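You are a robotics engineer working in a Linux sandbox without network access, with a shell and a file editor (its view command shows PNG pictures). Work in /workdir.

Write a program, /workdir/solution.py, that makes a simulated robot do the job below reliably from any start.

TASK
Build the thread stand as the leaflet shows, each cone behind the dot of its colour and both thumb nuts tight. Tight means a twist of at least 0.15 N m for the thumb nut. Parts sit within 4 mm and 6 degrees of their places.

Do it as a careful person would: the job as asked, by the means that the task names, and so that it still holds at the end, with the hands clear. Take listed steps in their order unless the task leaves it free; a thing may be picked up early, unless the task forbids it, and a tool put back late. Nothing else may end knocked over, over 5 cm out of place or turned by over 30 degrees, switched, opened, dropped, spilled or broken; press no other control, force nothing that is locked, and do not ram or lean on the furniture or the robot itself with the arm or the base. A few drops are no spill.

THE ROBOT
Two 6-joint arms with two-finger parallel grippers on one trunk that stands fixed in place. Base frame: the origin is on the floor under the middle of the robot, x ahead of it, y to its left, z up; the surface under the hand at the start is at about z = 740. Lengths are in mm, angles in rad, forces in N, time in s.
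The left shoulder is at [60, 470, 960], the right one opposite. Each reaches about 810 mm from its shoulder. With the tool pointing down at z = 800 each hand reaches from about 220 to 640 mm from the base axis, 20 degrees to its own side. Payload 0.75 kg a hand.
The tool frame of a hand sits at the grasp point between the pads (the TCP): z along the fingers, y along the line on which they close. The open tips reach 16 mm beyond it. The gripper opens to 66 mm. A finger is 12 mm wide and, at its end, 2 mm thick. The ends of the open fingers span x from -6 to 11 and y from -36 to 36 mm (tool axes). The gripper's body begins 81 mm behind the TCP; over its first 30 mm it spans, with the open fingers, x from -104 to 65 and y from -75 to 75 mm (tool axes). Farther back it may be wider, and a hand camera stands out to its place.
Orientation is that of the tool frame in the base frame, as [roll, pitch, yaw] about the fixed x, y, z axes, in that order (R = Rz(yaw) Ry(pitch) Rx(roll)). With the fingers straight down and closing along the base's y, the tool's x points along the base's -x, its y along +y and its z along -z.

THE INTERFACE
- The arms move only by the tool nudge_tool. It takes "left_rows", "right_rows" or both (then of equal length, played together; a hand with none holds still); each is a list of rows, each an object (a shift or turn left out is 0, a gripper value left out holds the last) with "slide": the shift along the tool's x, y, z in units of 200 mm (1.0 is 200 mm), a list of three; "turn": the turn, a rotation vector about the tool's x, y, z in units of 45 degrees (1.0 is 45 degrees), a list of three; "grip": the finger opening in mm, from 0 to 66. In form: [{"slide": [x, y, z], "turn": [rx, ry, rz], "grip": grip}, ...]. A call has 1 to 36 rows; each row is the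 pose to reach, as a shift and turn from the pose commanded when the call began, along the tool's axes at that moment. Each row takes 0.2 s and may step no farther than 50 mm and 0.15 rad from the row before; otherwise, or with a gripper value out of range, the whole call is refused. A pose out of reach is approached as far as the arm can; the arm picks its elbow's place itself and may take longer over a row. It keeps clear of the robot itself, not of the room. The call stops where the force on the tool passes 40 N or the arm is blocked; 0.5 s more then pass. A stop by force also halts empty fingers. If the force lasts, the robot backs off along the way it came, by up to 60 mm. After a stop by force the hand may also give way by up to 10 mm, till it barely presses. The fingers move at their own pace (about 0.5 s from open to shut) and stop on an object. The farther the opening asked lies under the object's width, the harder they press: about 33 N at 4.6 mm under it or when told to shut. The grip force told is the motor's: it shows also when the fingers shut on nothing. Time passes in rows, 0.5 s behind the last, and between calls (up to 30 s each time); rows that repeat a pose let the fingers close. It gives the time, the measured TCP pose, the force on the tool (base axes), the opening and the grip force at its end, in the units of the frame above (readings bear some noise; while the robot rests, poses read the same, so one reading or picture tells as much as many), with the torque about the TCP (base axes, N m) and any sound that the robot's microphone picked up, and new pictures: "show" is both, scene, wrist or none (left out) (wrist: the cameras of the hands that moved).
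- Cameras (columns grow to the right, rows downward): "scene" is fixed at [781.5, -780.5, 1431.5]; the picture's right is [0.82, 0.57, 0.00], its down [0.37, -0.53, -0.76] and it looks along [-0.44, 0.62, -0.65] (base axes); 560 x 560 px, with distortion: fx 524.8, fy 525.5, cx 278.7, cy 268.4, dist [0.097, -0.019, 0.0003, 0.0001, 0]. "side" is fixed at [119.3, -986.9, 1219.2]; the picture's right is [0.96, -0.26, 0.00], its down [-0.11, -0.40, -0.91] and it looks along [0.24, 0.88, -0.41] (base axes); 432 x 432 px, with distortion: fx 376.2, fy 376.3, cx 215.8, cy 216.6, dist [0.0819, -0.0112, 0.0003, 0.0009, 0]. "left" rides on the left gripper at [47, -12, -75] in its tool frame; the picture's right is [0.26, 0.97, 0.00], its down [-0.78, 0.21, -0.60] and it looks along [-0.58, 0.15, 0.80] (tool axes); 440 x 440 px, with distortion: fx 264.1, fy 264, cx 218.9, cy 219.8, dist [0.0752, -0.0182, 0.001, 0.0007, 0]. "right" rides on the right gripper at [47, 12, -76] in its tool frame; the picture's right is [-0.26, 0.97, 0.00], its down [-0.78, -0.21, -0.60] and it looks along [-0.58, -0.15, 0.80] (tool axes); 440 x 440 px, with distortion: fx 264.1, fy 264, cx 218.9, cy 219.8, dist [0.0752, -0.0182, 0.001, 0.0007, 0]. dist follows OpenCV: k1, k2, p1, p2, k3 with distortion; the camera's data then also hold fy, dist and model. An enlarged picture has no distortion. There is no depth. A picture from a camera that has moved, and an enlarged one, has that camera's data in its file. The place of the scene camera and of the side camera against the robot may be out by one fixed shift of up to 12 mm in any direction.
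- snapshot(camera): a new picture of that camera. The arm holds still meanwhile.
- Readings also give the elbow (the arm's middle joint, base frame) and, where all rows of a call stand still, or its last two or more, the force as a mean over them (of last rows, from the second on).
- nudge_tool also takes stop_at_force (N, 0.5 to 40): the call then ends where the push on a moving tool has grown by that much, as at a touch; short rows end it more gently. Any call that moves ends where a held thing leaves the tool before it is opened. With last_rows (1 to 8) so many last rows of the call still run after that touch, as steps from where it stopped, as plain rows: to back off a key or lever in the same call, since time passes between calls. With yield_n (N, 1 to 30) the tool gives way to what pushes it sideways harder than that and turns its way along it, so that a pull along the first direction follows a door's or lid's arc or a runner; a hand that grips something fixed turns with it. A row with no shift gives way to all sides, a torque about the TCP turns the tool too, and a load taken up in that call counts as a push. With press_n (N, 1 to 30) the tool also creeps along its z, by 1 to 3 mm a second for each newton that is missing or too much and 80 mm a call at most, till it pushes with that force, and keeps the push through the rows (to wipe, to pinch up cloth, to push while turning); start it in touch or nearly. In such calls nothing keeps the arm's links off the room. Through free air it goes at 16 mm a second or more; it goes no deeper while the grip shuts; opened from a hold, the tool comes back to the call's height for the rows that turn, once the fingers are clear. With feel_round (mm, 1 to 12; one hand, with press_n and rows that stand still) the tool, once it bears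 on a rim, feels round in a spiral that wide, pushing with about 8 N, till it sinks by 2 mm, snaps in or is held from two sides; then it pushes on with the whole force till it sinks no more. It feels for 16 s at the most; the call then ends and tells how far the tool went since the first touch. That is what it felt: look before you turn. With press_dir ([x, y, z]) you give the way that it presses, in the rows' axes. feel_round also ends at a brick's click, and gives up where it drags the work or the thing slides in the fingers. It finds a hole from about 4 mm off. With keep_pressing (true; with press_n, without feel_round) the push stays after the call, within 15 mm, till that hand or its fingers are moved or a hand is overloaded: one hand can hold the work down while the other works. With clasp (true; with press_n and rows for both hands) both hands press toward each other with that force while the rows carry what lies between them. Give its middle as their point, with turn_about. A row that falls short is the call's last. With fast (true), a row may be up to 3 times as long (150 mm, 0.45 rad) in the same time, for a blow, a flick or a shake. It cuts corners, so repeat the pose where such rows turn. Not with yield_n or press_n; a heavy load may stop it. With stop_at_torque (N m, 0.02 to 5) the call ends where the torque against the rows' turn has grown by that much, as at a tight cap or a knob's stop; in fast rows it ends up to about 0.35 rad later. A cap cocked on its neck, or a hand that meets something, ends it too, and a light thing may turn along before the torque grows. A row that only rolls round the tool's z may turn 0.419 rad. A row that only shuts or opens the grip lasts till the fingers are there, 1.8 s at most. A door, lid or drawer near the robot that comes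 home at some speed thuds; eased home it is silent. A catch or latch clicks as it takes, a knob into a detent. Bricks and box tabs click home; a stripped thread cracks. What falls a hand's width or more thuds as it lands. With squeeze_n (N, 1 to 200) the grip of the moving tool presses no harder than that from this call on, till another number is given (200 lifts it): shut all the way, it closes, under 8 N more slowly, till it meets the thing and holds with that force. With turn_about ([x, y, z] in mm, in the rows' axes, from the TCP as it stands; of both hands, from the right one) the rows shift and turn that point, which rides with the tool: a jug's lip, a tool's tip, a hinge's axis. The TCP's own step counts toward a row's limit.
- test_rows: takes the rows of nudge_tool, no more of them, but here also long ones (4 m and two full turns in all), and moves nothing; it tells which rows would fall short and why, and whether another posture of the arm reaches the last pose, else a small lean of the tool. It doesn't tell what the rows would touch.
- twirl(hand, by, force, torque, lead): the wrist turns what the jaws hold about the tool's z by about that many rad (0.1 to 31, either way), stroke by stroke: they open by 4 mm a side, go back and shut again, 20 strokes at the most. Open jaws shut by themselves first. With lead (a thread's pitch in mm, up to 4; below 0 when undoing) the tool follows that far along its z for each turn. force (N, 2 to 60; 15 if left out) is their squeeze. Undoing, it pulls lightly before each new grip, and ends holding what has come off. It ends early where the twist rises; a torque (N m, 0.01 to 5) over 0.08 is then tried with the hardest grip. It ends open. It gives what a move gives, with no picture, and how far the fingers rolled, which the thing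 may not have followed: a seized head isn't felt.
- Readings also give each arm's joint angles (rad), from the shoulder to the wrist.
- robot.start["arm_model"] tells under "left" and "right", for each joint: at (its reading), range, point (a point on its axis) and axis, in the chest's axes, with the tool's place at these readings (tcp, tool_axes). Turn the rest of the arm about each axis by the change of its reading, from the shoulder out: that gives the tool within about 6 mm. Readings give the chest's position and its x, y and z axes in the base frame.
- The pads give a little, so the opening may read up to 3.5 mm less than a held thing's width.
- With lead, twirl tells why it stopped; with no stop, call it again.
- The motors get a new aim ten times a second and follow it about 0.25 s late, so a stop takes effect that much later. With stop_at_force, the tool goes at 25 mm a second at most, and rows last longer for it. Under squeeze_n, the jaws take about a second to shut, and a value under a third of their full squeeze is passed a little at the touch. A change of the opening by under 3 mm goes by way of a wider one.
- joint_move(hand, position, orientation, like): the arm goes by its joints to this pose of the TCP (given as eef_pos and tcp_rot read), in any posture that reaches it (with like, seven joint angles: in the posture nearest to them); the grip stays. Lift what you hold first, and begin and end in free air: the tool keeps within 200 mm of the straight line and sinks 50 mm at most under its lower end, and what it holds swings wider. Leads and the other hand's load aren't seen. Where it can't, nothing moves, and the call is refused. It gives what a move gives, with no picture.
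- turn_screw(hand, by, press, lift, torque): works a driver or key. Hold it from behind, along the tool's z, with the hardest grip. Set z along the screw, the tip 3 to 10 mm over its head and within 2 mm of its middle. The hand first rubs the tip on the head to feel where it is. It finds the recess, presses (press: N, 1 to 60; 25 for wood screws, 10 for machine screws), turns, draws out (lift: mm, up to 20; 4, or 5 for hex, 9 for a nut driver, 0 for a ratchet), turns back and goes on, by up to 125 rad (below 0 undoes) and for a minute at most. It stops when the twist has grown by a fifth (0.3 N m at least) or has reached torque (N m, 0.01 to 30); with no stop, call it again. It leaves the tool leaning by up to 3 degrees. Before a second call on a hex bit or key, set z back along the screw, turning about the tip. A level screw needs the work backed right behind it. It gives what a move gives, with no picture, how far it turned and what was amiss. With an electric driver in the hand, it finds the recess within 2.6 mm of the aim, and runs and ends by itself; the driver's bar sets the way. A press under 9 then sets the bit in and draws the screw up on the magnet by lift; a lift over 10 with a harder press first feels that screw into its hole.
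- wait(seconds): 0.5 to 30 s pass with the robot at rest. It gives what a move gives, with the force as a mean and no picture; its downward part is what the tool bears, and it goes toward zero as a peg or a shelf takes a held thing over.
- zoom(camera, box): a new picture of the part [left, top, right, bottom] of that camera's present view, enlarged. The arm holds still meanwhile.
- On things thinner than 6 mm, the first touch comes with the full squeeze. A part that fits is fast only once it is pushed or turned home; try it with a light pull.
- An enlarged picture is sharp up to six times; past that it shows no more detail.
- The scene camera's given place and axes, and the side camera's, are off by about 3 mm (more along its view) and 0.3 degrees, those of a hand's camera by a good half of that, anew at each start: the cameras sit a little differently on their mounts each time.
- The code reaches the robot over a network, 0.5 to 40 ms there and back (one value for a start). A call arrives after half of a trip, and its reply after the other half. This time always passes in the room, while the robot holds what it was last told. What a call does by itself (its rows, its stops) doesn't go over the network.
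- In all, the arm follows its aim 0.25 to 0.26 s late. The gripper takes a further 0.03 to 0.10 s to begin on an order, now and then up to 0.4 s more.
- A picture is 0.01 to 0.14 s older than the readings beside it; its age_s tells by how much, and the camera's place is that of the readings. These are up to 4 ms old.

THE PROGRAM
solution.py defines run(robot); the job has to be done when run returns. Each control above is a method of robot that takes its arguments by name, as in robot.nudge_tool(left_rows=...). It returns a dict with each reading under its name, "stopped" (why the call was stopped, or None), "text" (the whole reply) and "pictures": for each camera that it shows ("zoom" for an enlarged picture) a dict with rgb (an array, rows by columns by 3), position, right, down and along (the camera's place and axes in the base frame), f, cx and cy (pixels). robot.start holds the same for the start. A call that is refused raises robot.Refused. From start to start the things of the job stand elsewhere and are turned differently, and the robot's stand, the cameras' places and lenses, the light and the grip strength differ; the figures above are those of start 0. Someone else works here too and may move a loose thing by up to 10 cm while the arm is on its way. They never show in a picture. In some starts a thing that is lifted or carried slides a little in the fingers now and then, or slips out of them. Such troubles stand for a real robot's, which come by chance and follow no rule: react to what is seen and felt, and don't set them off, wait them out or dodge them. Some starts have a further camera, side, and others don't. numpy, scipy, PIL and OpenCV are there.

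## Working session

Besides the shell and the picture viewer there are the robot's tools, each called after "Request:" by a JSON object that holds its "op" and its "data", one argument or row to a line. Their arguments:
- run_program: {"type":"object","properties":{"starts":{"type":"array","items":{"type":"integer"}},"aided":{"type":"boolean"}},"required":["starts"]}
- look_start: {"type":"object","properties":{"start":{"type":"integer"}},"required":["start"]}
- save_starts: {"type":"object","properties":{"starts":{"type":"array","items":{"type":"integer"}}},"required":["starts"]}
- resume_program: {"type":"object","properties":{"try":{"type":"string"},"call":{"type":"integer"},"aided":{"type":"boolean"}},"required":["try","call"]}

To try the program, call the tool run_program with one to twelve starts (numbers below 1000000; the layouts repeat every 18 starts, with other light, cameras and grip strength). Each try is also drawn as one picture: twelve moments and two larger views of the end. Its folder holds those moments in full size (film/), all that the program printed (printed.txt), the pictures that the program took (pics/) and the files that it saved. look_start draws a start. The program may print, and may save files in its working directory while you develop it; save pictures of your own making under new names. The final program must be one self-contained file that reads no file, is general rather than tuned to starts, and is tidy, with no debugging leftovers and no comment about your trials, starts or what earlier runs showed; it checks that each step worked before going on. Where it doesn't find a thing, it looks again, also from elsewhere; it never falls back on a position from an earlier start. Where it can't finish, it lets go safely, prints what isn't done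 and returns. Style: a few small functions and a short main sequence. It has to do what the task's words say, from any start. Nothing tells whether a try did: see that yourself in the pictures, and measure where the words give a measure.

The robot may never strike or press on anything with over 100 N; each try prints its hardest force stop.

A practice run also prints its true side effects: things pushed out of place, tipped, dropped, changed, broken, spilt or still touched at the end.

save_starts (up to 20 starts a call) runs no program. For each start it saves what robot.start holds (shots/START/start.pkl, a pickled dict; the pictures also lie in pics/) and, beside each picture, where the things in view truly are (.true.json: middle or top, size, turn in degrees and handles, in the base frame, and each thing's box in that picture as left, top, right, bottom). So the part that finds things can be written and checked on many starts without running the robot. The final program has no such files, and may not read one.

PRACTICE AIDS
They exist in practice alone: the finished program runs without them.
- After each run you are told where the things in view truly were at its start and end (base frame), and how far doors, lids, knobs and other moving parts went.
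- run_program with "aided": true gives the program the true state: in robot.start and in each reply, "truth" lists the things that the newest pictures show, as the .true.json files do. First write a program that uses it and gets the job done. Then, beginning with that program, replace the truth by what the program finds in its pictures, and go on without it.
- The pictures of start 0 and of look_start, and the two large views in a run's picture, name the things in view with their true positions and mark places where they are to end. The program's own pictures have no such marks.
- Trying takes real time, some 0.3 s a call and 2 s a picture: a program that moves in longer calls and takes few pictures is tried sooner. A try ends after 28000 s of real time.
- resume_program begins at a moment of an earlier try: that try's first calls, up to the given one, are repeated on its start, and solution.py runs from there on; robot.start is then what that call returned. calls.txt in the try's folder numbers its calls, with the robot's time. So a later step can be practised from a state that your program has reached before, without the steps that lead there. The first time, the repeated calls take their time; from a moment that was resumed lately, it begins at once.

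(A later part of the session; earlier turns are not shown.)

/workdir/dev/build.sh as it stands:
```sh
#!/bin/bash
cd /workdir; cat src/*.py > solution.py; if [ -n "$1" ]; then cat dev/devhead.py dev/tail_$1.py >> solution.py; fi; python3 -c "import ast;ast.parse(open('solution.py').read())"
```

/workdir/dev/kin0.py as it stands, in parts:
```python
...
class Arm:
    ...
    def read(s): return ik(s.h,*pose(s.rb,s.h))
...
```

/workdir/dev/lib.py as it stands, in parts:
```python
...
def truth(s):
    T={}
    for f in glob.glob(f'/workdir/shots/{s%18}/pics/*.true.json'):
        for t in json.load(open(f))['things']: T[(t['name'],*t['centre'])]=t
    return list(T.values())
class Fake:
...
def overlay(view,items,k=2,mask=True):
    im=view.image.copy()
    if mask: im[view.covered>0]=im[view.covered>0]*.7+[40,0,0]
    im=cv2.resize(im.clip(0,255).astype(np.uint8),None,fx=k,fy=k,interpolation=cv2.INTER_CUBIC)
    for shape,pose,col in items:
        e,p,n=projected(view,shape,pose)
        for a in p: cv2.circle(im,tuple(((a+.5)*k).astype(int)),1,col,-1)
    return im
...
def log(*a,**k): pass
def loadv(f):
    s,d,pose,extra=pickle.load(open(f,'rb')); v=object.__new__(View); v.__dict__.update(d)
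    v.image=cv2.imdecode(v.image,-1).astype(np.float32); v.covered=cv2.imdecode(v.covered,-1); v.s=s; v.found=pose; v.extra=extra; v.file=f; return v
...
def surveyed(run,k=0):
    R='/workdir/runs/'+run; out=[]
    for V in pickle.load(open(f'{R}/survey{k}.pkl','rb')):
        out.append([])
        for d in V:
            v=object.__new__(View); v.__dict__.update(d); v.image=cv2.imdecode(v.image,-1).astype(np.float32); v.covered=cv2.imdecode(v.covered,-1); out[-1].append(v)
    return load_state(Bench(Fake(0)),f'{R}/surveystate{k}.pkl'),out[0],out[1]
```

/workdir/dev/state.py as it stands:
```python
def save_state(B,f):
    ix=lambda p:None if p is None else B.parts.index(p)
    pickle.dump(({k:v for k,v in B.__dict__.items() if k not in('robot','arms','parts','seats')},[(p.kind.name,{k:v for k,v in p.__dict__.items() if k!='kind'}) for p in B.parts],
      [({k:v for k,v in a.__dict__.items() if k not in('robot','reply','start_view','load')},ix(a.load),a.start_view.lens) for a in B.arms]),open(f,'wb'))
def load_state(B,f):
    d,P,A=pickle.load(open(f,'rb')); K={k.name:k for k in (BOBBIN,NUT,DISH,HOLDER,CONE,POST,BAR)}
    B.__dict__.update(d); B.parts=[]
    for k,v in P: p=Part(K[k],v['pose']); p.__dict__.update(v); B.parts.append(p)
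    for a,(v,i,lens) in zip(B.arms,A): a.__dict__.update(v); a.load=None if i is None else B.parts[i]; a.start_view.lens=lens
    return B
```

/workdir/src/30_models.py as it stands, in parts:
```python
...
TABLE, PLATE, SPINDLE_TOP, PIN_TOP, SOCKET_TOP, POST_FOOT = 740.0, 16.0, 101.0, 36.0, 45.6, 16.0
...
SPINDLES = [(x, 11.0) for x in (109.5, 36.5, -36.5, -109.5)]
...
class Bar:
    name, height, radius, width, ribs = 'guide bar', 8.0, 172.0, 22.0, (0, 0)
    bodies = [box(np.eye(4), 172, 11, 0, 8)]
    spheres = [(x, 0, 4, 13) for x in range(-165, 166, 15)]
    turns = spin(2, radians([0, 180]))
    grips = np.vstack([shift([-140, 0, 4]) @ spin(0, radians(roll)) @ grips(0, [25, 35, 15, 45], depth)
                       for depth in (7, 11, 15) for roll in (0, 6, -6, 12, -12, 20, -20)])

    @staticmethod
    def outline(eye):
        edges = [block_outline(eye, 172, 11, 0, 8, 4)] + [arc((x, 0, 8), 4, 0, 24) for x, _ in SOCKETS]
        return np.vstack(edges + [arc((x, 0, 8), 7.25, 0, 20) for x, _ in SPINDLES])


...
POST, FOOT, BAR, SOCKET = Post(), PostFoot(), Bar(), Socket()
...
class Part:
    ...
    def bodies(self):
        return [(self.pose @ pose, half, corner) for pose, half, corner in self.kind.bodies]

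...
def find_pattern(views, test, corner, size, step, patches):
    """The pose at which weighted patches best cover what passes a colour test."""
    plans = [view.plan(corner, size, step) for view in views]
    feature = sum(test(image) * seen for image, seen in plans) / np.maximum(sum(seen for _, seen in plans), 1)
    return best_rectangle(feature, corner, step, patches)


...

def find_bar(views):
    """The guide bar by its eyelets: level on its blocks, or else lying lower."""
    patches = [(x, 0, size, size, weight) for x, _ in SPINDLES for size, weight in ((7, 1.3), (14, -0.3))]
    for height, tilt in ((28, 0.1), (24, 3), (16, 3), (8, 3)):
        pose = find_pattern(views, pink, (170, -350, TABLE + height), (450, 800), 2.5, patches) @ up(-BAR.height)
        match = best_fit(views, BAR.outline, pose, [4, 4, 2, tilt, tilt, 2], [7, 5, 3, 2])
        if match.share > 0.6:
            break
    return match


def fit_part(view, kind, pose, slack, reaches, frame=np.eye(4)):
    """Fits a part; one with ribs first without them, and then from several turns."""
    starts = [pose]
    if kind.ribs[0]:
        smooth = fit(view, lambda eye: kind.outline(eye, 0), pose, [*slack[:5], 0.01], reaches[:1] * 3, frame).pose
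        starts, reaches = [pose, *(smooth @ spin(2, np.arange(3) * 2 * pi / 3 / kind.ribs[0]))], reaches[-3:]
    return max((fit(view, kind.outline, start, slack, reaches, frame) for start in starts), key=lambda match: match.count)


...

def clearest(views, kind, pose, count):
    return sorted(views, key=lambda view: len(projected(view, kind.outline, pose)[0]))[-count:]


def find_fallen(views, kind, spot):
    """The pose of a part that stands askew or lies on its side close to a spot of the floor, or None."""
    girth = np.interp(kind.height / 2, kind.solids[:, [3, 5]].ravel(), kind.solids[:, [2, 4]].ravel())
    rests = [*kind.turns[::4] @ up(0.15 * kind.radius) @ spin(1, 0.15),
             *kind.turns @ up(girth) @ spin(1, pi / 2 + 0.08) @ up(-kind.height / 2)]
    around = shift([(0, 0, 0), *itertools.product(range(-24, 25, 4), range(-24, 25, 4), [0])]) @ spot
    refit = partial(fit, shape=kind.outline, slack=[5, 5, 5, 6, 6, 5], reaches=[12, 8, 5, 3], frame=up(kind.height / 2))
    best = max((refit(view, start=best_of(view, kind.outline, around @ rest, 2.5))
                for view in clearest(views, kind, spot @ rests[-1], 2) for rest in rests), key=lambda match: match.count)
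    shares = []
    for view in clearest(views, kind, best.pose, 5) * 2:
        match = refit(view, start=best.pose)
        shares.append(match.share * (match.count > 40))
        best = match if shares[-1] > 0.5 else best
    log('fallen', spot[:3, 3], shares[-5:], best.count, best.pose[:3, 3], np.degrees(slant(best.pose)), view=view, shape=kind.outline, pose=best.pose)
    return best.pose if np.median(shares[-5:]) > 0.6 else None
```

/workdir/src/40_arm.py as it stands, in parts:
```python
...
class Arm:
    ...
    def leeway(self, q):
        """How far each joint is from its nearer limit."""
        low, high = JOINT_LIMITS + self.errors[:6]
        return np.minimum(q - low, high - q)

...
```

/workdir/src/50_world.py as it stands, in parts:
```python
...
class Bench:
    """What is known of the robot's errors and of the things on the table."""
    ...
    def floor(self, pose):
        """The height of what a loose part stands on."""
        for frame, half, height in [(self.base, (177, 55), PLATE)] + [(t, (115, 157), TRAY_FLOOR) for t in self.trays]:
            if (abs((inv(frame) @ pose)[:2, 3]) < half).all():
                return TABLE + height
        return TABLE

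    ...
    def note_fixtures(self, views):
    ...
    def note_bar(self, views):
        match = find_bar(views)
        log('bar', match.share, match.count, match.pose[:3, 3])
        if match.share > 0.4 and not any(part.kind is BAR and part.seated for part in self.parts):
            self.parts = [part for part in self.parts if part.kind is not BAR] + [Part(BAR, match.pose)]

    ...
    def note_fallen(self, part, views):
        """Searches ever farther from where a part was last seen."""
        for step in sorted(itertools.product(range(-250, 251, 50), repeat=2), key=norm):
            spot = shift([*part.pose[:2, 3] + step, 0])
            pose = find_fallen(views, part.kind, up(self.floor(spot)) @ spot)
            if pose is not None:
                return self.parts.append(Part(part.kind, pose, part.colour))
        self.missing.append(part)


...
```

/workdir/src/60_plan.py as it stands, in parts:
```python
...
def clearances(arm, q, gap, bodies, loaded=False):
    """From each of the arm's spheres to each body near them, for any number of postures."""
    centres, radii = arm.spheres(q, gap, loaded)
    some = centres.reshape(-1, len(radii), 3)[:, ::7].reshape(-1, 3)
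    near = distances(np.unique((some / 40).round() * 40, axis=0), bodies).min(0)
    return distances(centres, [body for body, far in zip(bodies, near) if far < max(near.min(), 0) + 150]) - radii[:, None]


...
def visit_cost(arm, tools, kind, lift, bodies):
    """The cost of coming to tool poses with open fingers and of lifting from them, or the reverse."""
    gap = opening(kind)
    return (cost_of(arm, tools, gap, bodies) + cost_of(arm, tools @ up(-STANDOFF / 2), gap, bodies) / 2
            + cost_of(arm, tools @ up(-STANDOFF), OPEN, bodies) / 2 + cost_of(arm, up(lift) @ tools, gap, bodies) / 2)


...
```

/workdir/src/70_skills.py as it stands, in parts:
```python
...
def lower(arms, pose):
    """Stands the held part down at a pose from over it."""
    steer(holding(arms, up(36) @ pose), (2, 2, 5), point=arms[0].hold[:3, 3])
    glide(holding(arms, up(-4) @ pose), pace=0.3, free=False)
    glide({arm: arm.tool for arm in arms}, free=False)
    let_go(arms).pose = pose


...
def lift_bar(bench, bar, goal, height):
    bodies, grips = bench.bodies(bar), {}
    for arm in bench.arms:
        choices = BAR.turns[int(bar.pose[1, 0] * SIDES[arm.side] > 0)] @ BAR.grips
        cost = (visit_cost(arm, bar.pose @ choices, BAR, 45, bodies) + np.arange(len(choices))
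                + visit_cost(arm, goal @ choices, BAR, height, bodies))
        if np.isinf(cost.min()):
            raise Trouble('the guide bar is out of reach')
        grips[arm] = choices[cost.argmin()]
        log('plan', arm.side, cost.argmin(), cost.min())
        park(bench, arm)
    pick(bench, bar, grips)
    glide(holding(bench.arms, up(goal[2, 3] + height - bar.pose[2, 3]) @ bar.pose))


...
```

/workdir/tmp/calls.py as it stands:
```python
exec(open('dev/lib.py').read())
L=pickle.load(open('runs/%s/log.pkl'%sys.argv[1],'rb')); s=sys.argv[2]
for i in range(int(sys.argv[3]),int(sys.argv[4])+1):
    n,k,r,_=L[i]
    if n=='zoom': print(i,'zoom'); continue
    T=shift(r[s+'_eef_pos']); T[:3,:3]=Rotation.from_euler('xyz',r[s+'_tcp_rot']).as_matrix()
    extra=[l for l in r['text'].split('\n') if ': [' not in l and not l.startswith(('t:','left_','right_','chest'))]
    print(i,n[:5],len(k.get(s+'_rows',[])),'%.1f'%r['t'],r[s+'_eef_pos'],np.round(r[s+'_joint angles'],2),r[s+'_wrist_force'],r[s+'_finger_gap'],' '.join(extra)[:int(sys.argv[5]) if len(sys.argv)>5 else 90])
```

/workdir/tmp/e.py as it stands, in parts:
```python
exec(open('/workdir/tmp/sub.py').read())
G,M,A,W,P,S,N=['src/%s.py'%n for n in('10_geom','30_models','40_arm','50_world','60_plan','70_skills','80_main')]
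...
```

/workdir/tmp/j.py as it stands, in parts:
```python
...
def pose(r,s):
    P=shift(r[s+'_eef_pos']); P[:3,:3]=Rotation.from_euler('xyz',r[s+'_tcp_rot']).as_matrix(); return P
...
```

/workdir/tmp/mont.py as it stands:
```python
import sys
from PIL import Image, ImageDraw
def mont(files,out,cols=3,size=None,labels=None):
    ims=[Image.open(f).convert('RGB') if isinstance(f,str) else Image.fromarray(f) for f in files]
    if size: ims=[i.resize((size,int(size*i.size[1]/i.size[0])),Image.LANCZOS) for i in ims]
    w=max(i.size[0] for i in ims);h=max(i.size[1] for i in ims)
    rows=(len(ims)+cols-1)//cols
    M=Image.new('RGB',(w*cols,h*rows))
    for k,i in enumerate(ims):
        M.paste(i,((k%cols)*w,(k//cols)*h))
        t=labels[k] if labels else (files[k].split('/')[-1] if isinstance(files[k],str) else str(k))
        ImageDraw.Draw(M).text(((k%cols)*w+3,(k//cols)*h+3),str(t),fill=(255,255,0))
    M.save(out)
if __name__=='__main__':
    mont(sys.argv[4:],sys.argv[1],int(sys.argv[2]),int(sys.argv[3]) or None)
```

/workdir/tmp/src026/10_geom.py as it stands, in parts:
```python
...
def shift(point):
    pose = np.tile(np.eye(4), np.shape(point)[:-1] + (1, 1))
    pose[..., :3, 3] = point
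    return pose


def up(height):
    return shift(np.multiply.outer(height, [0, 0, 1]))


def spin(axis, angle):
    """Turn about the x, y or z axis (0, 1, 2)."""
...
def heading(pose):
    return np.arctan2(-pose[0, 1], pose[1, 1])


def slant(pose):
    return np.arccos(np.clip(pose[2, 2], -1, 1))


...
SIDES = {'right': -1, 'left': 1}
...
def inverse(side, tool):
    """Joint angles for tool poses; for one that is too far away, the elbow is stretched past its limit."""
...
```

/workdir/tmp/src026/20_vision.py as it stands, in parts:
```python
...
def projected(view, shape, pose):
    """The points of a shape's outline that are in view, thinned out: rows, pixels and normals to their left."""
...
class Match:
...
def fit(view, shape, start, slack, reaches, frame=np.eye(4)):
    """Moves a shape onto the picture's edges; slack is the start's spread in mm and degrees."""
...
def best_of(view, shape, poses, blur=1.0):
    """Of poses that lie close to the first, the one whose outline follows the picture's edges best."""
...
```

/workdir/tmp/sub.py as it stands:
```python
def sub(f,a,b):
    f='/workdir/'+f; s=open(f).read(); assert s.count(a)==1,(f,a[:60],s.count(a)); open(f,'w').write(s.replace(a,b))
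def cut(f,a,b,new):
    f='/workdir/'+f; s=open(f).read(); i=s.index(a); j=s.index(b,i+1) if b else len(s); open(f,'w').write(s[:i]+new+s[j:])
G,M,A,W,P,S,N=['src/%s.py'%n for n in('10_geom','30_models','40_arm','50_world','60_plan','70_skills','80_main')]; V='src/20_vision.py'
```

```bash
cd /workdir && cat > tmp/t37.py <<'E'
exec(open('dev/lib.py').read())
for n,k in ((36,1),(36,0),(51,0),(34,1)):
    B=load_state(Bench(Fake(0)),f'tmp/state{n}.pkl'); B.parts=[p for p in B.parts if p.kind is BAR]; bar=B.parts[0]; arm=B.arms[k]; bodies=B.bodies(bar)
    print(n,arm.side,bar.pose[:3,3],np.degrees(heading(bar.pose)).round())
    ch=BAR.turns[int(bar.pose[1,0]*SIDES[arm.side]>0)]@BAR.grips
    for i in (0,2,4,6,8,10,12,14,16,18,20,22,24,26):
        s=''
        for T in (bar.pose@ch[i],bar.pose@ch[i]@up(-50),up(45)@bar.pose@ch[i]):
            q=inverse(arm.side,T); c=clearances(arm,q,33,bodies); j=np.unravel_index(c.argmin(),c.shape)
            s+=' | j%d %.2f s%d %.0f'%(arm.leeway(q).argmin(),arm.leeway(q).min(),j[0],c.min())
        if ' -' not in s[:20] or i<3: print(' ',(0,6,-6,12,-12,20,-20)[i//4],(25,35,15,45)[i%4],s)
E
python3 tmp/t37.py
```

```text
36 left [213.2   14.83 760.53] -91.0
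  0 25  | j4 0.27 s0 -16 | j2 0.30 s51 -1 | j4 0.29 s51 -6
  0 15  | j4 0.22 s1 -9 | j4 0.33 s51 2 | j4 0.32 s51 -3
36 right [213.2   14.83 760.53] -91.0
  0 25  | j4 0.34 s50 -10 | j4 0.46 s32 9 | j4 0.46 s32 5
  0 15  | j4 0.51 s50 -10 | j4 0.65 s32 10 | j4 0.64 s32 5
  12 15  | j4 0.70 s50 1 | j2 0.77 s26 23 | j2 0.76 s26 9
  20 25  | j2 0.68 s21 6 | j2 0.69 s20 28 | j2 0.69 s20 9
  20 15  | j1 0.70 s21 6 | j1 0.79 s20 30 | j1 0.81 s20 9
51 right [237.21 111.62 762.02] -97.0
  0 25  | j4 0.20 s56 -12 | j4 0.28 s44 -3 | j4 0.31 s44 -1
  0 15  | j4 0.45 s56 -10 | j4 0.55 s38 3 | j4 0.56 s44 2
  12 15  | j4 0.59 s50 0 | j4 0.69 s38 18 | j4 0.69 s38 10
  20 25  | j4 0.54 s50 5 | j4 0.62 s44 23 | j4 0.61 s38 12
  20 15  | j1 0.56 s27 7 | j1 0.67 s38 28 | j1 0.65 s38 13
34 left [234.82   9.4  766.06] -84.0
  0 25  | j4 0.11 s57 -9 | j4 0.20 s45 2 | j4 0.20 s45 4
  0 15  | j4 0.23 s57 -8 | j4 0.38 s39 6 | j4 0.38 s45 7
  -12 25  | j4 0.36 s51 1 | j2 0.41 s45 17 | j4 0.44 s39 11
  -12 15  | j4 0.45 s51 3 | j2 0.56 s39 22 | j4 0.57 s39 12
  -20 25  | j2 0.51 s51 7 | j2 0.49 s39 28 | j2 0.51 s39 15
  -20 15  | j4 0.60 s51 10 | j2 0.63 s39 31 | j2 0.63 s39 17
```

```bash
cd /workdir && sed -i 's/for n,k in .*/for n,k in ((36,1),(54,1)):/; s/if . -. not in s\[:20\] or i<3/if i\/\/4 in (2,4,6)/' tmp/t37.py; python3 tmp/t37.py; grep -A2 'seat guide' runs/025_start36/out.txt
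```

```text
36 left [213.2   14.83 760.53] -91.0
  -6 25  | j4 0.37 s0 -12 | j2 0.36 s51 8 | j2 0.40 s51 -1
  -6 15  | j4 0.35 s0 -4 | j4 0.47 s51 12 | j4 0.45 s51 3
  -12 25  | j2 0.46 s0 -7 | j2 0.43 s51 18 | j2 0.46 s51 4
  -12 15  | j4 0.48 s20 -4 | j2 0.55 s51 22 | j2 0.56 s51 8
  -20 25  | j2 0.54 s20 -6 | j2 0.53 s51 30 | j2 0.53 s51 11
  -20 15  | j2 0.64 s20 -6 | j2 0.65 s21 34 | j2 0.63 s21 13
54 left [214.84  14.55 765.86] -91.0
  -6 25  | j4 0.26 s51 -2 | j4 0.36 s45 12 | j4 0.35 s45 8
  -6 15  | j4 0.33 s51 -2 | j4 0.47 s39 14 | j4 0.46 s39 9
  -12 25  | j4 0.38 s51 2 | j2 0.44 s45 20 | j4 0.47 s39 10
  -12 15  | j4 0.45 s51 4 | j2 0.57 s39 22 | j4 0.57 s39 11
  -20 25  | j2 0.53 s51 9 | j2 0.53 s39 30 | j2 0.54 s39 14
  -20 15  | j4 0.61 s26 10 | j2 0.66 s39 32 | j2 0.65 s39 16
835 798s === seat guide bar [ 0. 11. 216.]
835 798s plan right 22 32.13
836 800s plan left 18 25.50
```

```bash
cd /workdir && python3 - <<'E'
exec(open('dev/lib.py').read())
for n in (0,3,7,16):
    for t in truth(n):
        if 'bar' in t['name']: print(n,{k:v for k,v in t.items() if k not in('box',)})
for R in sorted(glob.glob('runs/026*')):
    z=[]
    for l in open(R+'/out.txt'):
        if 'measure guide bar' in l and len(z)<4: z.append(loadv(R+'/v%04d.pkl'%int(l.split()[0])).found[2,3])
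    print(R[9:],np.array(z),end='; ')
E
```

```text
0 {'name': 'thread guide bar', 'centre': [215.0, 14.0, 764.0], 'size': [344.0, 22.0, 8.0], 'yaw': -92.0, 'tilt': 0, 'foot_top_z': [760.0, 768.0]}
3 {'name': 'thread guide bar', 'centre': [261.0, 72.0, 764.0], 'size': [344.0, 22.0, 8.0], 'yaw': -96.0, 'tilt': 0, 'foot_top_z': [760.0, 768.0]}
7 {'name': 'thread guide bar', 'centre': [284.0, 98.0, 764.0], 'size': [344.0, 22.0, 8.0], 'yaw': -89.0, 'tilt': 0, 'foot_top_z': [760.0, 768.0]}
16 {'name': 'thread guide bar', 'centre': [235.0, 10.0, 764.0], 'size': [344.0, 22.0, 8.0], 'yaw': -84.0, 'tilt': 0, 'foot_top_z': [760.0, 768.0]}
start45 [761.97 761.38 761.95 760.36]; start47 [759.84 760.89 762.06 760.56]; start48 [761.85 761.7  762.39 761.34]; start49 [761.9  760.19 761.97 760.74]; start51 []; start54 []; start55 [759.09 759.94 761.78 759.61]; start59 [762.28 761.31 762.07 760.33]; start60 [763.81 762.49 763.32 761.97]; start62 []; start64 [760.1  760.69 760.75 760.24]; start70 [762.86 762.05 762.47 761.7 ]; 
```

```bash
cd /workdir && python3 - <<'E'
exec(open('dev/lib.py').read())
B=load_state(Bench(Fake(0)),f'tmp/state36.pkl'); bar=[p for p in B.parts if p.kind is BAR][0]; print(bar.pose)
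B,wide,close=surveyed('025_start36')
patches = [(x, 0, size, size, weight) for x, _ in SPINDLES for size, weight in ((7, 1.3), (14, -0.3))]
pose = find_pattern(wide, pink, (170, -350, TABLE + 28), (450, 800), 2.5, patches) @ up(-BAR.height)
ims=[]
for v in wide:
    m=fit(v,BAR.outline,pose,[4,4,2,.1,.1,2],[7,5,3,2])
    if m.count>30: print(m.share,m.count,m.pose[:3,3]); ims.append(overlay(v,[(BAR.outline,m.pose,(255,0,255))],1))
mont(ims[:4],'tmp/a.png',4)
E
grep -h ' bar 0' runs/02[56]*/out.txt | awk '$1<110{printf "%s/%s ",$4,$8}'
```

```text
[[ -0.01   0.99   0.1  213.2 ]
 [ -1.    -0.02   0.09  14.83]
 [  0.1   -0.1    0.99 760.53]
 [  0.     0.     0.     1.  ]]
0.5475113122171946 121 [213.79  14.97 764.89]
0.6428571428571429 54 [212.43  14.67 762.33]
0.48507462686567165 65 [212.04  16.87 757.32]
0.4895397489539749 117 [215.54  14.85 764.64]
0.4888888888888889 44 [215.44  14.4  760.7 ]
0.5307692307692308 69 [214.41  15.16 762.27]
0.82/763.1] 0.81/763.3] 0.83/760.4] 0.78/765.8] 0.75/766.1] 0.81/761.7] 0.55/764.9] 0.81/761.6] 0.76/763.1] 0.77/762.9] 0.77/762.7] 0.80/763.3] 0.81/764.2] 0.77/763.1] 0.74/763. 0.83/763.2] 0.75/762. 0.78/765.9] 0.82/760.5] 0.82/762.9] 0.76/763. 0.78/764.2] 0.83/760.6] 0.78/764.7] 
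```

```bash
cd /workdir && python3 - <<'E'
exec(open('tmp/sub.py').read())
cut(M,"def clearest(",None,'''def find_fallen(views, kind, spot):
    """The best match for a part that stands askew or lies on its side close to a spot of the floor."""
    girth = np.interp(kind.height / 2, kind.solids[:, [3, 5]].ravel(), kind.solids[:, [2, 4]].ravel())
    rests = [*kind.turns[::4] @ up(0.15 * kind.radius) @ spin(1, 0.15),
             *kind.turns @ up(girth) @ spin(1, pi / 2 + 0.08) @ up(-kind.height / 2)]
    around = shift([(0, 0, 0), *itertools.product(range(-24, 25, 4), range(-24, 25, 4), [0])]) @ spot
    slack, middle = [5, 5, 5, 6, 6, 5], up(kind.height / 2)
    matches = [fit(view, kind.outline, best_of(view, kind.outline, around @ rest, 2.5), slack, [12, 8, 5, 3], middle)
               for view in clearest(views, kind, spot @ rests[-1], 2) for rest in rests]
    return cross_check(views, kind, max(matches, key=lambda match: match.count).pose, slack, [12, 8, 5, 3])


''')
cut(M,"def find_bar(","def fit_part(",'''def clearest(views, kind, pose, count):
    return sorted(views, key=lambda view: len(projected(view, kind.outline, pose)[0]))[-count:]


def cross_check(views, kind, pose, slack, reaches):
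    """Fits a part in five views by turns; the share is their median."""
    shares = []
    for view in clearest(views, kind, pose, 5) * 2:
        match = fit(view, kind.outline, pose, slack, reaches, up(kind.height / 2))
        shares.append(match.share * (match.count > 40))
        pose = match.pose if shares[-1] > 0.45 else pose
    log('cross', kind.name, shares[-5:], pose[:3, 3], np.degrees(slant(pose)), view=view, shape=kind.outline, pose=pose) if max(shares) else None
    return Match(pose, np.median(shares[-5:]))


def find_bar(views):
    """The guide bar by its eyelets: level on its blocks, or else lying lower."""
    patches = [(x, 0, size, size, weight) for x, _ in SPINDLES for size, weight in ((7, 1.3), (14, -0.3))]
    best = Match(None, -1)
    for height, play in ((28, 0.01), (22, 2), (10, 2)):
        pose = find_pattern(views, pink, (170, -350, TABLE + height), (450, 800), 2.5, patches) @ up(-BAR.height)
        match = cross_check(views, BAR, pose, [4, 4, play, play / 2, play, 2], [7, 5, 3])
        best = match if match.share > best.share + 0.15 else best
        if best.share > 0.7:
            break
    return best


''')
sub(W,"""            pose = find_fallen(views, part.kind, up(self.floor(spot)) @ spot)
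            if pose is not None:
                return self.parts.append(Part(part.kind, pose, part.colour))""","""            match = find_fallen(views, part.kind, up(self.floor(spot)) @ spot)
            if match.share > 0.6:
                return self.parts.append(Part(part.kind, match.pose, part.colour))""")
sub(W,"""        match = find_bar(views)
        log('bar', match.share, match.count, match.pose[:3, 3])
        if match.share > 0.4 and not any(part.kind is BAR and part.seated for part in self.parts):
""","""        if any(part.kind is BAR and part.seated for part in self.parts):
            return
        match = find_bar(views)
        log('bar', match.share, match.pose[:3, 3])
        if match.share > 0.35:
""")
sub(M,"""    grips = np.vstack([shift([-140, 0, 4]) @ spin(0, radians(roll)) @ grips(0, [25, 35, 15, 45], depth)
                       for depth in (7, 11, 15) for roll in (0, 6, -6, 12, -12, 20, -20)])""","""    styles = np.array([*itertools.product((0, 6, -6, 12, -12, 20, -20), (25, 35, 15, 45, 5), (7, 10, 13, 15))])
    grips = np.array([shift([-140, 0, 4]) @ spin(0, radians(roll)) @ grips(0, lean, depth) for roll, lean, depth in styles])
    demerits = abs(styles - styles[0]) ** [1, 2, 2] @ [1, 0.02, 0.8]""")
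sub(S,"+ np.arange(len(choices))","+ BAR.demerits")
sub(S,"log('plan', arm.side, cost.argmin(), cost.min())","log('plan', arm.side, BAR.styles[cost.argmin()], cost.min())")
E
cat > tmp/t38.py <<'E'
exec(open('dev/lib.py').read())
for R in sorted(glob.glob('runs/'+sys.argv[1])):
    n=int(R.split('start')[1]); B,wide,close=surveyed(R[5:]); t=time.time(); m=find_bar(wide)
    T=[t for t in truth(n) if t['name']=='thread guide bar']
    B=load_state(B,f'tmp/state{n}.pkl'); bar=[p for p in B.parts if p.kind is BAR][0]; bar.pose=m.pose; s=''
    keep=B.parts; B.parts=[]; B.note_fixtures(wide); B.parts=keep; save_state(B,f'tmp/state{n}.pkl'); B.parts=[bar]
    for arm in B.arms:
        ch=BAR.turns[int(bar.pose[1,0]*SIDES[arm.side]>0)]@BAR.grips; c=visit_cost(arm,bar.pose@ch,BAR,45,B.bodies(bar))+BAR.demerits
        s+=' %s %.0f/%d'%(BAR.styles[c.argmin()],c.min(),np.isfinite(c).sum())
    print(n,round(m.share,2),(m.pose[:3,3]+[0,0,4]-T[0]['centre']).round(1) if T else m.pose[:3,3],np.degrees(slant(m.pose)).round(1),s)
E
python3 tmp/t38.py '025*' > tmp/o1.txt 2>&1 & python3 tmp/t38.py '026*' > tmp/o2.txt 2>&1; wait; cat tmp/o1.txt tmp/o2.txt
```

```text
23 0.92 [-1.7  1.2  0. ] 0.0  [ 0 15  7] 5/74 [ 0 25  7] 2/120
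25 0.92 [ 0.6 -0.8  0. ] 0.0  [ 0 25  7] 2/117 [ 0 25  7] 3/106
28 0.91 [0.2 1.2 0. ] 0.0  [ 0 25  7] 2/92 [ 0 25  7] 3/109
32 0.82 [-7.6  0.8  0. ] 0.0  [ 6 15  7] 11/58 [-6 15  7] 12/50
34 0.81 [-0.6  0.5  0. ] 0.0  [ 0 15  7] 7/78 [-12  15   7] 23/28
35 0.88 [-1.7  3.6  0. ] 0.0  [ 0 25  7] 2/120 [ 0 15  7] 4/82
36 0.76 [ 0.4 -0.5 15.3] 9.1  [20 25  7] 23/26 [ 0 15  7] 6/85
38 0.88 [-3.5 -1.   0. ] 0.0  [ 0 25  7] 2/90 [ 0 25  7] 2/108
39 0.86 [1.1 3.4 0. ] 0.0  [ 0 15  7] 9/69 [ 0 25  7] 2/104
40 0.9 [-5. -1.  0.] 0.0  [ 0 25  7] 2/107 [ 0 25  7] 2/120
42 0.85 [-0.9  1.4  0. ] 0.0  [ 0 15  7] 5/79 [-6 15  7] 10/67
44 0.88 [ 3.6 -2.8  0. ] 0.0  [ 0 25  7] 2/132 [ 0 25  7] 2/122
45 0.73 [ 2.9 -2.4  0. ] 0.0  [ 6 15  7] 10/69 [-12  15   7] 17/41
47 0.89 [0.5 0.7 0. ] 0.0  [ 6 15  7] 10/63 [ 0 25  7] 2/101
48 0.81 [-0.9  0.4  0. ] 0.0  [ 6 15  7] 10/64 [ 0 25  7] 3/108
49 0.93 [-1.4 -1.5  0. ] 0.0  [ 0 25  7] 2/114 [ 0 25  7] 2/110
51 0.86 [2.  2.2 0. ] 0.0  [20 15  7] 27/24 [ 0 25  7] 4/84
54 0.78 [-0.7  0.1  0. ] 0.0  [20 15  7] 34/11 [-12  15   7] 23/30
55 0.84 [0.2 2.7 0. ] 0.0  [ 0 15  7] 9/71 [ 0 25  7] 2/96
59 0.91 [-1.9  0.3  0. ] 0.0  [ 0 15  7] 5/74 [ 0 25  7] 2/120
60 0.87 [-0.2  0.4  0. ] 0.0  [ 0 15  7] 5/80 [-6 15  7] 10/68
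62 0.87 [ 3.1 -3.9  0. ] 0.0  [ 0 25  7] 2/132 [ 0 25  7] 2/122
64 0.88 [1.1 0.6 0. ] 0.0  [ 0 25  7] 2/93 [ 0 25  7] 3/109
70 0.84 [ 0.3 -0.3  0. ] 0.0  [ 0 15  7] 7/78 [-12  15   7] 22/29
```

```bash
cd /workdir && python3 - <<'E'
exec(open('tmp/sub.py').read())
sub(M,"best = match if match.share > best.share + 0.15 else best","best = match if match.share > best.share + 0.1 and match.pose[2, 3] < pose[2, 3] + 5 else best")
E
python3 tmp/t38.py '025_start36'; dev/build.sh d
```

```text
36 0.59 [-0.1 -0.8  0. ] 0.0  [20 15  7] 33/12 [-12  15   7] 21/30
```

Request:
{"op": "run_program", "data": {
  "starts": [3,12],
  "aided": true
}}

```text
start 3: the program ran to its end; ended at 189 s after 213 calls; force stops 1, the hardest at 45 N; side effects: none; picture: runs/027_start3/film.png
truly, at the start (base frame, mm): thread stand base middle [445.0, 44.0, 790.0], turned -91.0 degrees; cone dish middle [302.0, -323.0, 755.0], turned -90.0 degrees; cone holder middle [298.0, 344.0, 766.0], turned -88.0 degrees; yellow overlock cone middle [533.0, 452.0, 802.0], turned -91.0 degrees; cone dish middle [302.0, -213.0, 755.0], turned -90.0 degrees; cone holder middle [294.0, 453.0, 766.0], turned -88.0 degrees; green overlock cone middle [538.0, 353.0, 802.0], turned -88.0 degrees; cone dish middle [399.0, -323.0, 755.0], turned -90.0 degrees; cone holder middle [372.0, 313.0, 766.0], turned 110.0 degrees; red overlock cone middle [445.0, 460.0, 802.0], turned -88.0 degrees; cone dish middle [388.0, -220.0, 755.0], turned 5.0 degrees; cone holder middle [362.0, 437.0, 766.0], turned 140.0 degrees; blue overlock cone middle [450.0, 350.0, 802.0], turned -88.0 degrees; thread guide bar middle [261.0, 72.0, 764.0], turned -96.0 degrees; square post middle [528.0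, -218.0, 856.0], turned -90.0 degrees; square post middle [528.0, -318.0, 856.0], turned -90.0 degrees
truly, at the end (base frame, mm): thread stand base middle [445.0, 44.0, 790.0], turned -91.0 degrees; cone dish middle [302.0, -323.0, 755.0], turned -90.0 degrees; cone holder middle [298.0, 345.0, 766.0], turned -88.0 degrees; yellow overlock cone middle [533.0, 452.0, 802.0], turned -91.0 degrees; cone dish middle [303.0, -213.0, 755.0], turned -90.0 degrees; cone holder middle [294.0, 453.0, 766.0], turned -88.0 degrees; green overlock cone middle [538.0, 353.0, 802.0], turned -88.0 degrees; cone dish middle [397.0, -324.0, 755.0], turned -86.0 degrees; cone holder middle [372.0, 313.0, 766.0], turned 110.0 degrees; red overlock cone middle [445.0, 460.0, 802.0], turned -88.0 degrees; cone dish middle [386.0, -215.0, 755.0], turned 5.0 degrees; cone holder middle [362.0, 437.0, 766.0], turned 140.0 degrees; blue overlock cone middle [450.0, 350.0, 802.0], turned -88.0 degrees; thread guide bar middle [261.0, 72.0, 764.0], turned -96.0 degrees; square post middle [528.0, -218.0, 856.0], turned -90.0 degrees; square post middle [528.0, -318.0, 856.0], turned -90.0 degrees
Stopped: stopped in row 5 (right hand): the force on the tool passed its limit at 45 N (the readings are from after the stop); the commanded pose is now the measured one. Not done: everything.

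start 12: the program ran to its end; ended at 204 s after 229 calls; force stops 0; side effects: none; picture: runs/027_start12/film.png
truly, at the start (base frame, mm): thread stand base middle [431.0, 76.0, 790.0], turned -90.0 degrees; cone dish middle [363.0, -462.0, 749.0], turned -111.0 degrees; cone holder middle [294.0, 352.0, 766.0], turned -92.0 degrees; yellow overlock cone middle [537.0, 431.0, 802.0], turned -150.0 degrees; cone dish middle [302.0, -213.0, 755.0], turned -90.0 degrees; cone holder middle [297.0, 462.0, 766.0], turned -92.0 degrees; green overlock cone middle [534.0, 344.0, 802.0], turned -92.0 degrees; cone dish middle [321.0, -333.0, 755.0], turned -164.0 degrees; cone holder middle [366.0, 350.0, 766.0], turned -92.0 degrees; red overlock cone middle [449.0, 457.0, 802.0], turned -92.0 degrees; cone dish middle [423.0, -315.0, 755.0], turned -61.0 degrees; cone holder middle [369.0, 459.0, 766.0], turned -92.0 degrees; blue overlock cone middle [446.0, 347.0, 802.0], turned -92.0 degrees; thread guide bar middle [263.0, 82.0, 764.0], turned -97.0 degrees; square post middle [528.0, -218.0, 856.0], turned -90.0 degrees; square post middle [528.0, -318.0, 856.0], turned -90.0 degrees
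truly, at the end (base frame, mm): thread stand base middle [431.0, 76.0, 790.0], turned -90.0 degrees; cone dish middle [366.0, -463.0, 749.0], turned -110.0 degrees; cone holder middle [294.0, 352.0, 766.0], turned -92.0 degrees; yellow overlock cone middle [537.0, 431.0, 802.0], turned -150.0 degrees; cone dish middle [302.0, -213.0, 755.0], turned -90.0 degrees; cone holder middle [297.0, 462.0, 766.0], turned -92.0 degrees; green overlock cone middle [534.0, 344.0, 802.0], turned -92.0 degrees; cone dish middle [321.0, -333.0, 755.0], turned -164.0 degrees; cone holder middle [370.0, 348.0, 766.0], turned -92.0 degrees; red overlock cone middle [449.0, 457.0, 802.0], turned -92.0 degrees; cone dish middle [423.0, -314.0, 755.0], turned -61.0 degrees; cone holder middle [369.0, 461.0, 766.0], turned -93.0 degrees; blue overlock cone middle [446.0, 347.0, 802.0], turned -92.0 degrees; thread guide bar middle [263.0, 82.0, 764.0], turned -97.0 degrees; square post middle [528.0, -218.0, 856.0], turned -90.0 degrees; square post middle [528.0, -318.0, 856.0], turned -90.0 degrees
Stopped: the thumb nut is not where it was. Not done: everything.
```

```bash
cd /workdir; for s in 3 12; do grep -e DROP -e travel runs/027_start$s/out.txt; tail -9 runs/027_start$s/out.txt | cut -c1-140; done; python3 tmp/calls.py 027_start3 right 199 209 | cut -c1-130;  python3 tmp/mont.py tmp/a.png 4 480 runs/027_start3/t*.jpg $(ls runs/027_start3/m*.jpg | tail -1) runs/027_start12/t*.jpg $(ls runs/027_start12/m*.jpg | tail -1)
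```

```text
150 112s DROP bobbin [ 500.7 -422.7 871. ]
163 123s DROP dish [ 396.1 -201. 879.6]
176 136s DROP dish [ 399.7 -316.1 871.3]
191 151s DROP holder [367.5 319.7 884.5]
191 151s travel 9.36 5 6 6
203 168s DROP holder [290.6 356.5 876.1]
211 186s travel 20.78 4 7 6
198 162s measure holder left 0.95 126 [-0.1 1. -0. ] 0.16
198 162s hold [-4.4 0.2 33.5] [ 9.9 -0. ] 39.20
200 164s measure holder left 0.92 123 [ 0. 0. -0.] 0.27
200 164s hold [-4.3 0.2 33.5] [ 9.7 -0. ] 39.20
203 168s DROP holder [290.6 356.5 876.1]
206 181s measure thumb nut right 0.77 136 [ 0.5 -0.4 4. ] 1.51
207 183s FAIL stopped in row 5 (right hand): the force on the tool passed its limit at 45 N (the readings are from after the stop); the comm
211 186s travel 20.78 4 7 6
212 189s END @
154 120s DROP bobbin [ 634.7 -175.2 855.9]
167 133s DROP dish [ 364. -468.7 861.5]
180 144s DROP dish [ 427.7 -308.8 879.9]
197 160s DROP holder [372.7 340.3 883.1]
209 175s DROP holder [365.1 462.9 883. ]
223 194s DROP thumb nut [ 476.8 -162.3 868.8]
223 194s travel 28.25 9 6 7
227 202s travel 35.87 3 7 6
218 188s hold [ 0.1 0. 20. ] [-1.8 -0.5] 23.60
220 190s measure thumb nut right 0.80 112 [-0.4 -0.7 0.7] 1.55
220 190s hold [ 0.8 0.4 19.3] [-2.6 -1.5] 23.60
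223 194s DROP thumb nut [ 476.8 -162.3 868.8]
223 194s travel 28.25 9 6 7
225 199s measure thumb nut right 0.43 73 [0.1 2.9 5.4] 1.08
225 199s FAIL the thumb nut is not where it was
227 202s travel 35.87 3 7 6
228 204s END @
199 nudge 0 163.8 [262.6, -463.8, 1051.9] [ 0.09 -0.49  0.    2.07 -0.06  1.61  0.07] [1.7, 0.0, 0.0] 66.0 
200 zoom
201 nudge 0 164.8 [262.6, -463.8, 1051.9] [ 0.09 -0.49  0.    2.07 -0.06  1.61  0.07] [2.5, 0.3, 0.6] 66.0 
202 nudge 0 166.2 [262.5, -463.9, 1051.9] [ 0.09 -0.49  0.    2.07 -0.06  1.61  0.07] [2.1, -0.4, 0.8] 66.0 
203 nudge 0 167.5 [262.5, -463.9, 1051.9] [ 0.09 -0.49  0.    2.07 -0.06  1.61  0.07] [2.5, 1.2, 0.8] 66.0 
204 nudge 0 175.0 [262.3, -464.0, 1052.0] [ 0.09 -0.49  0.    2.07 -0.06  1.61  0.07] [0.9, 0.9, -0.2] 66.0 
205 nudge 27 181.2 [501.6, -260.0, 855.4] [ 0.53  0.59  0.    1.41 -0.23  1.16 -1.01] [0.0, -0.2, 34.1] 66.0 
206 zoom
207 nudge 5 182.8 [504.7, -254.8, 853.3] [ 0.52  0.59  0.    1.42 -0.21  1.12 -1.02] [-3.4, -1.7, 2.2] 50.0 stops so far: 1, the h
208 joint 0 183.5 [504.4, -254.0, 853.6] [ 0.53  0.59  0.    1.42 -0.21  1.12 -1.02] [-2.6, -0.5, 0.0] 50.0 stops so far: 1, the h
209 joint 0 184.2 [504.5, -253.8, 853.8] [ 0.53  0.59  0.    1.42 -0.21  1.12 -1.02] [-1.2, -1.0, -1.5] 50.0 stops so far: 1, the 
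```

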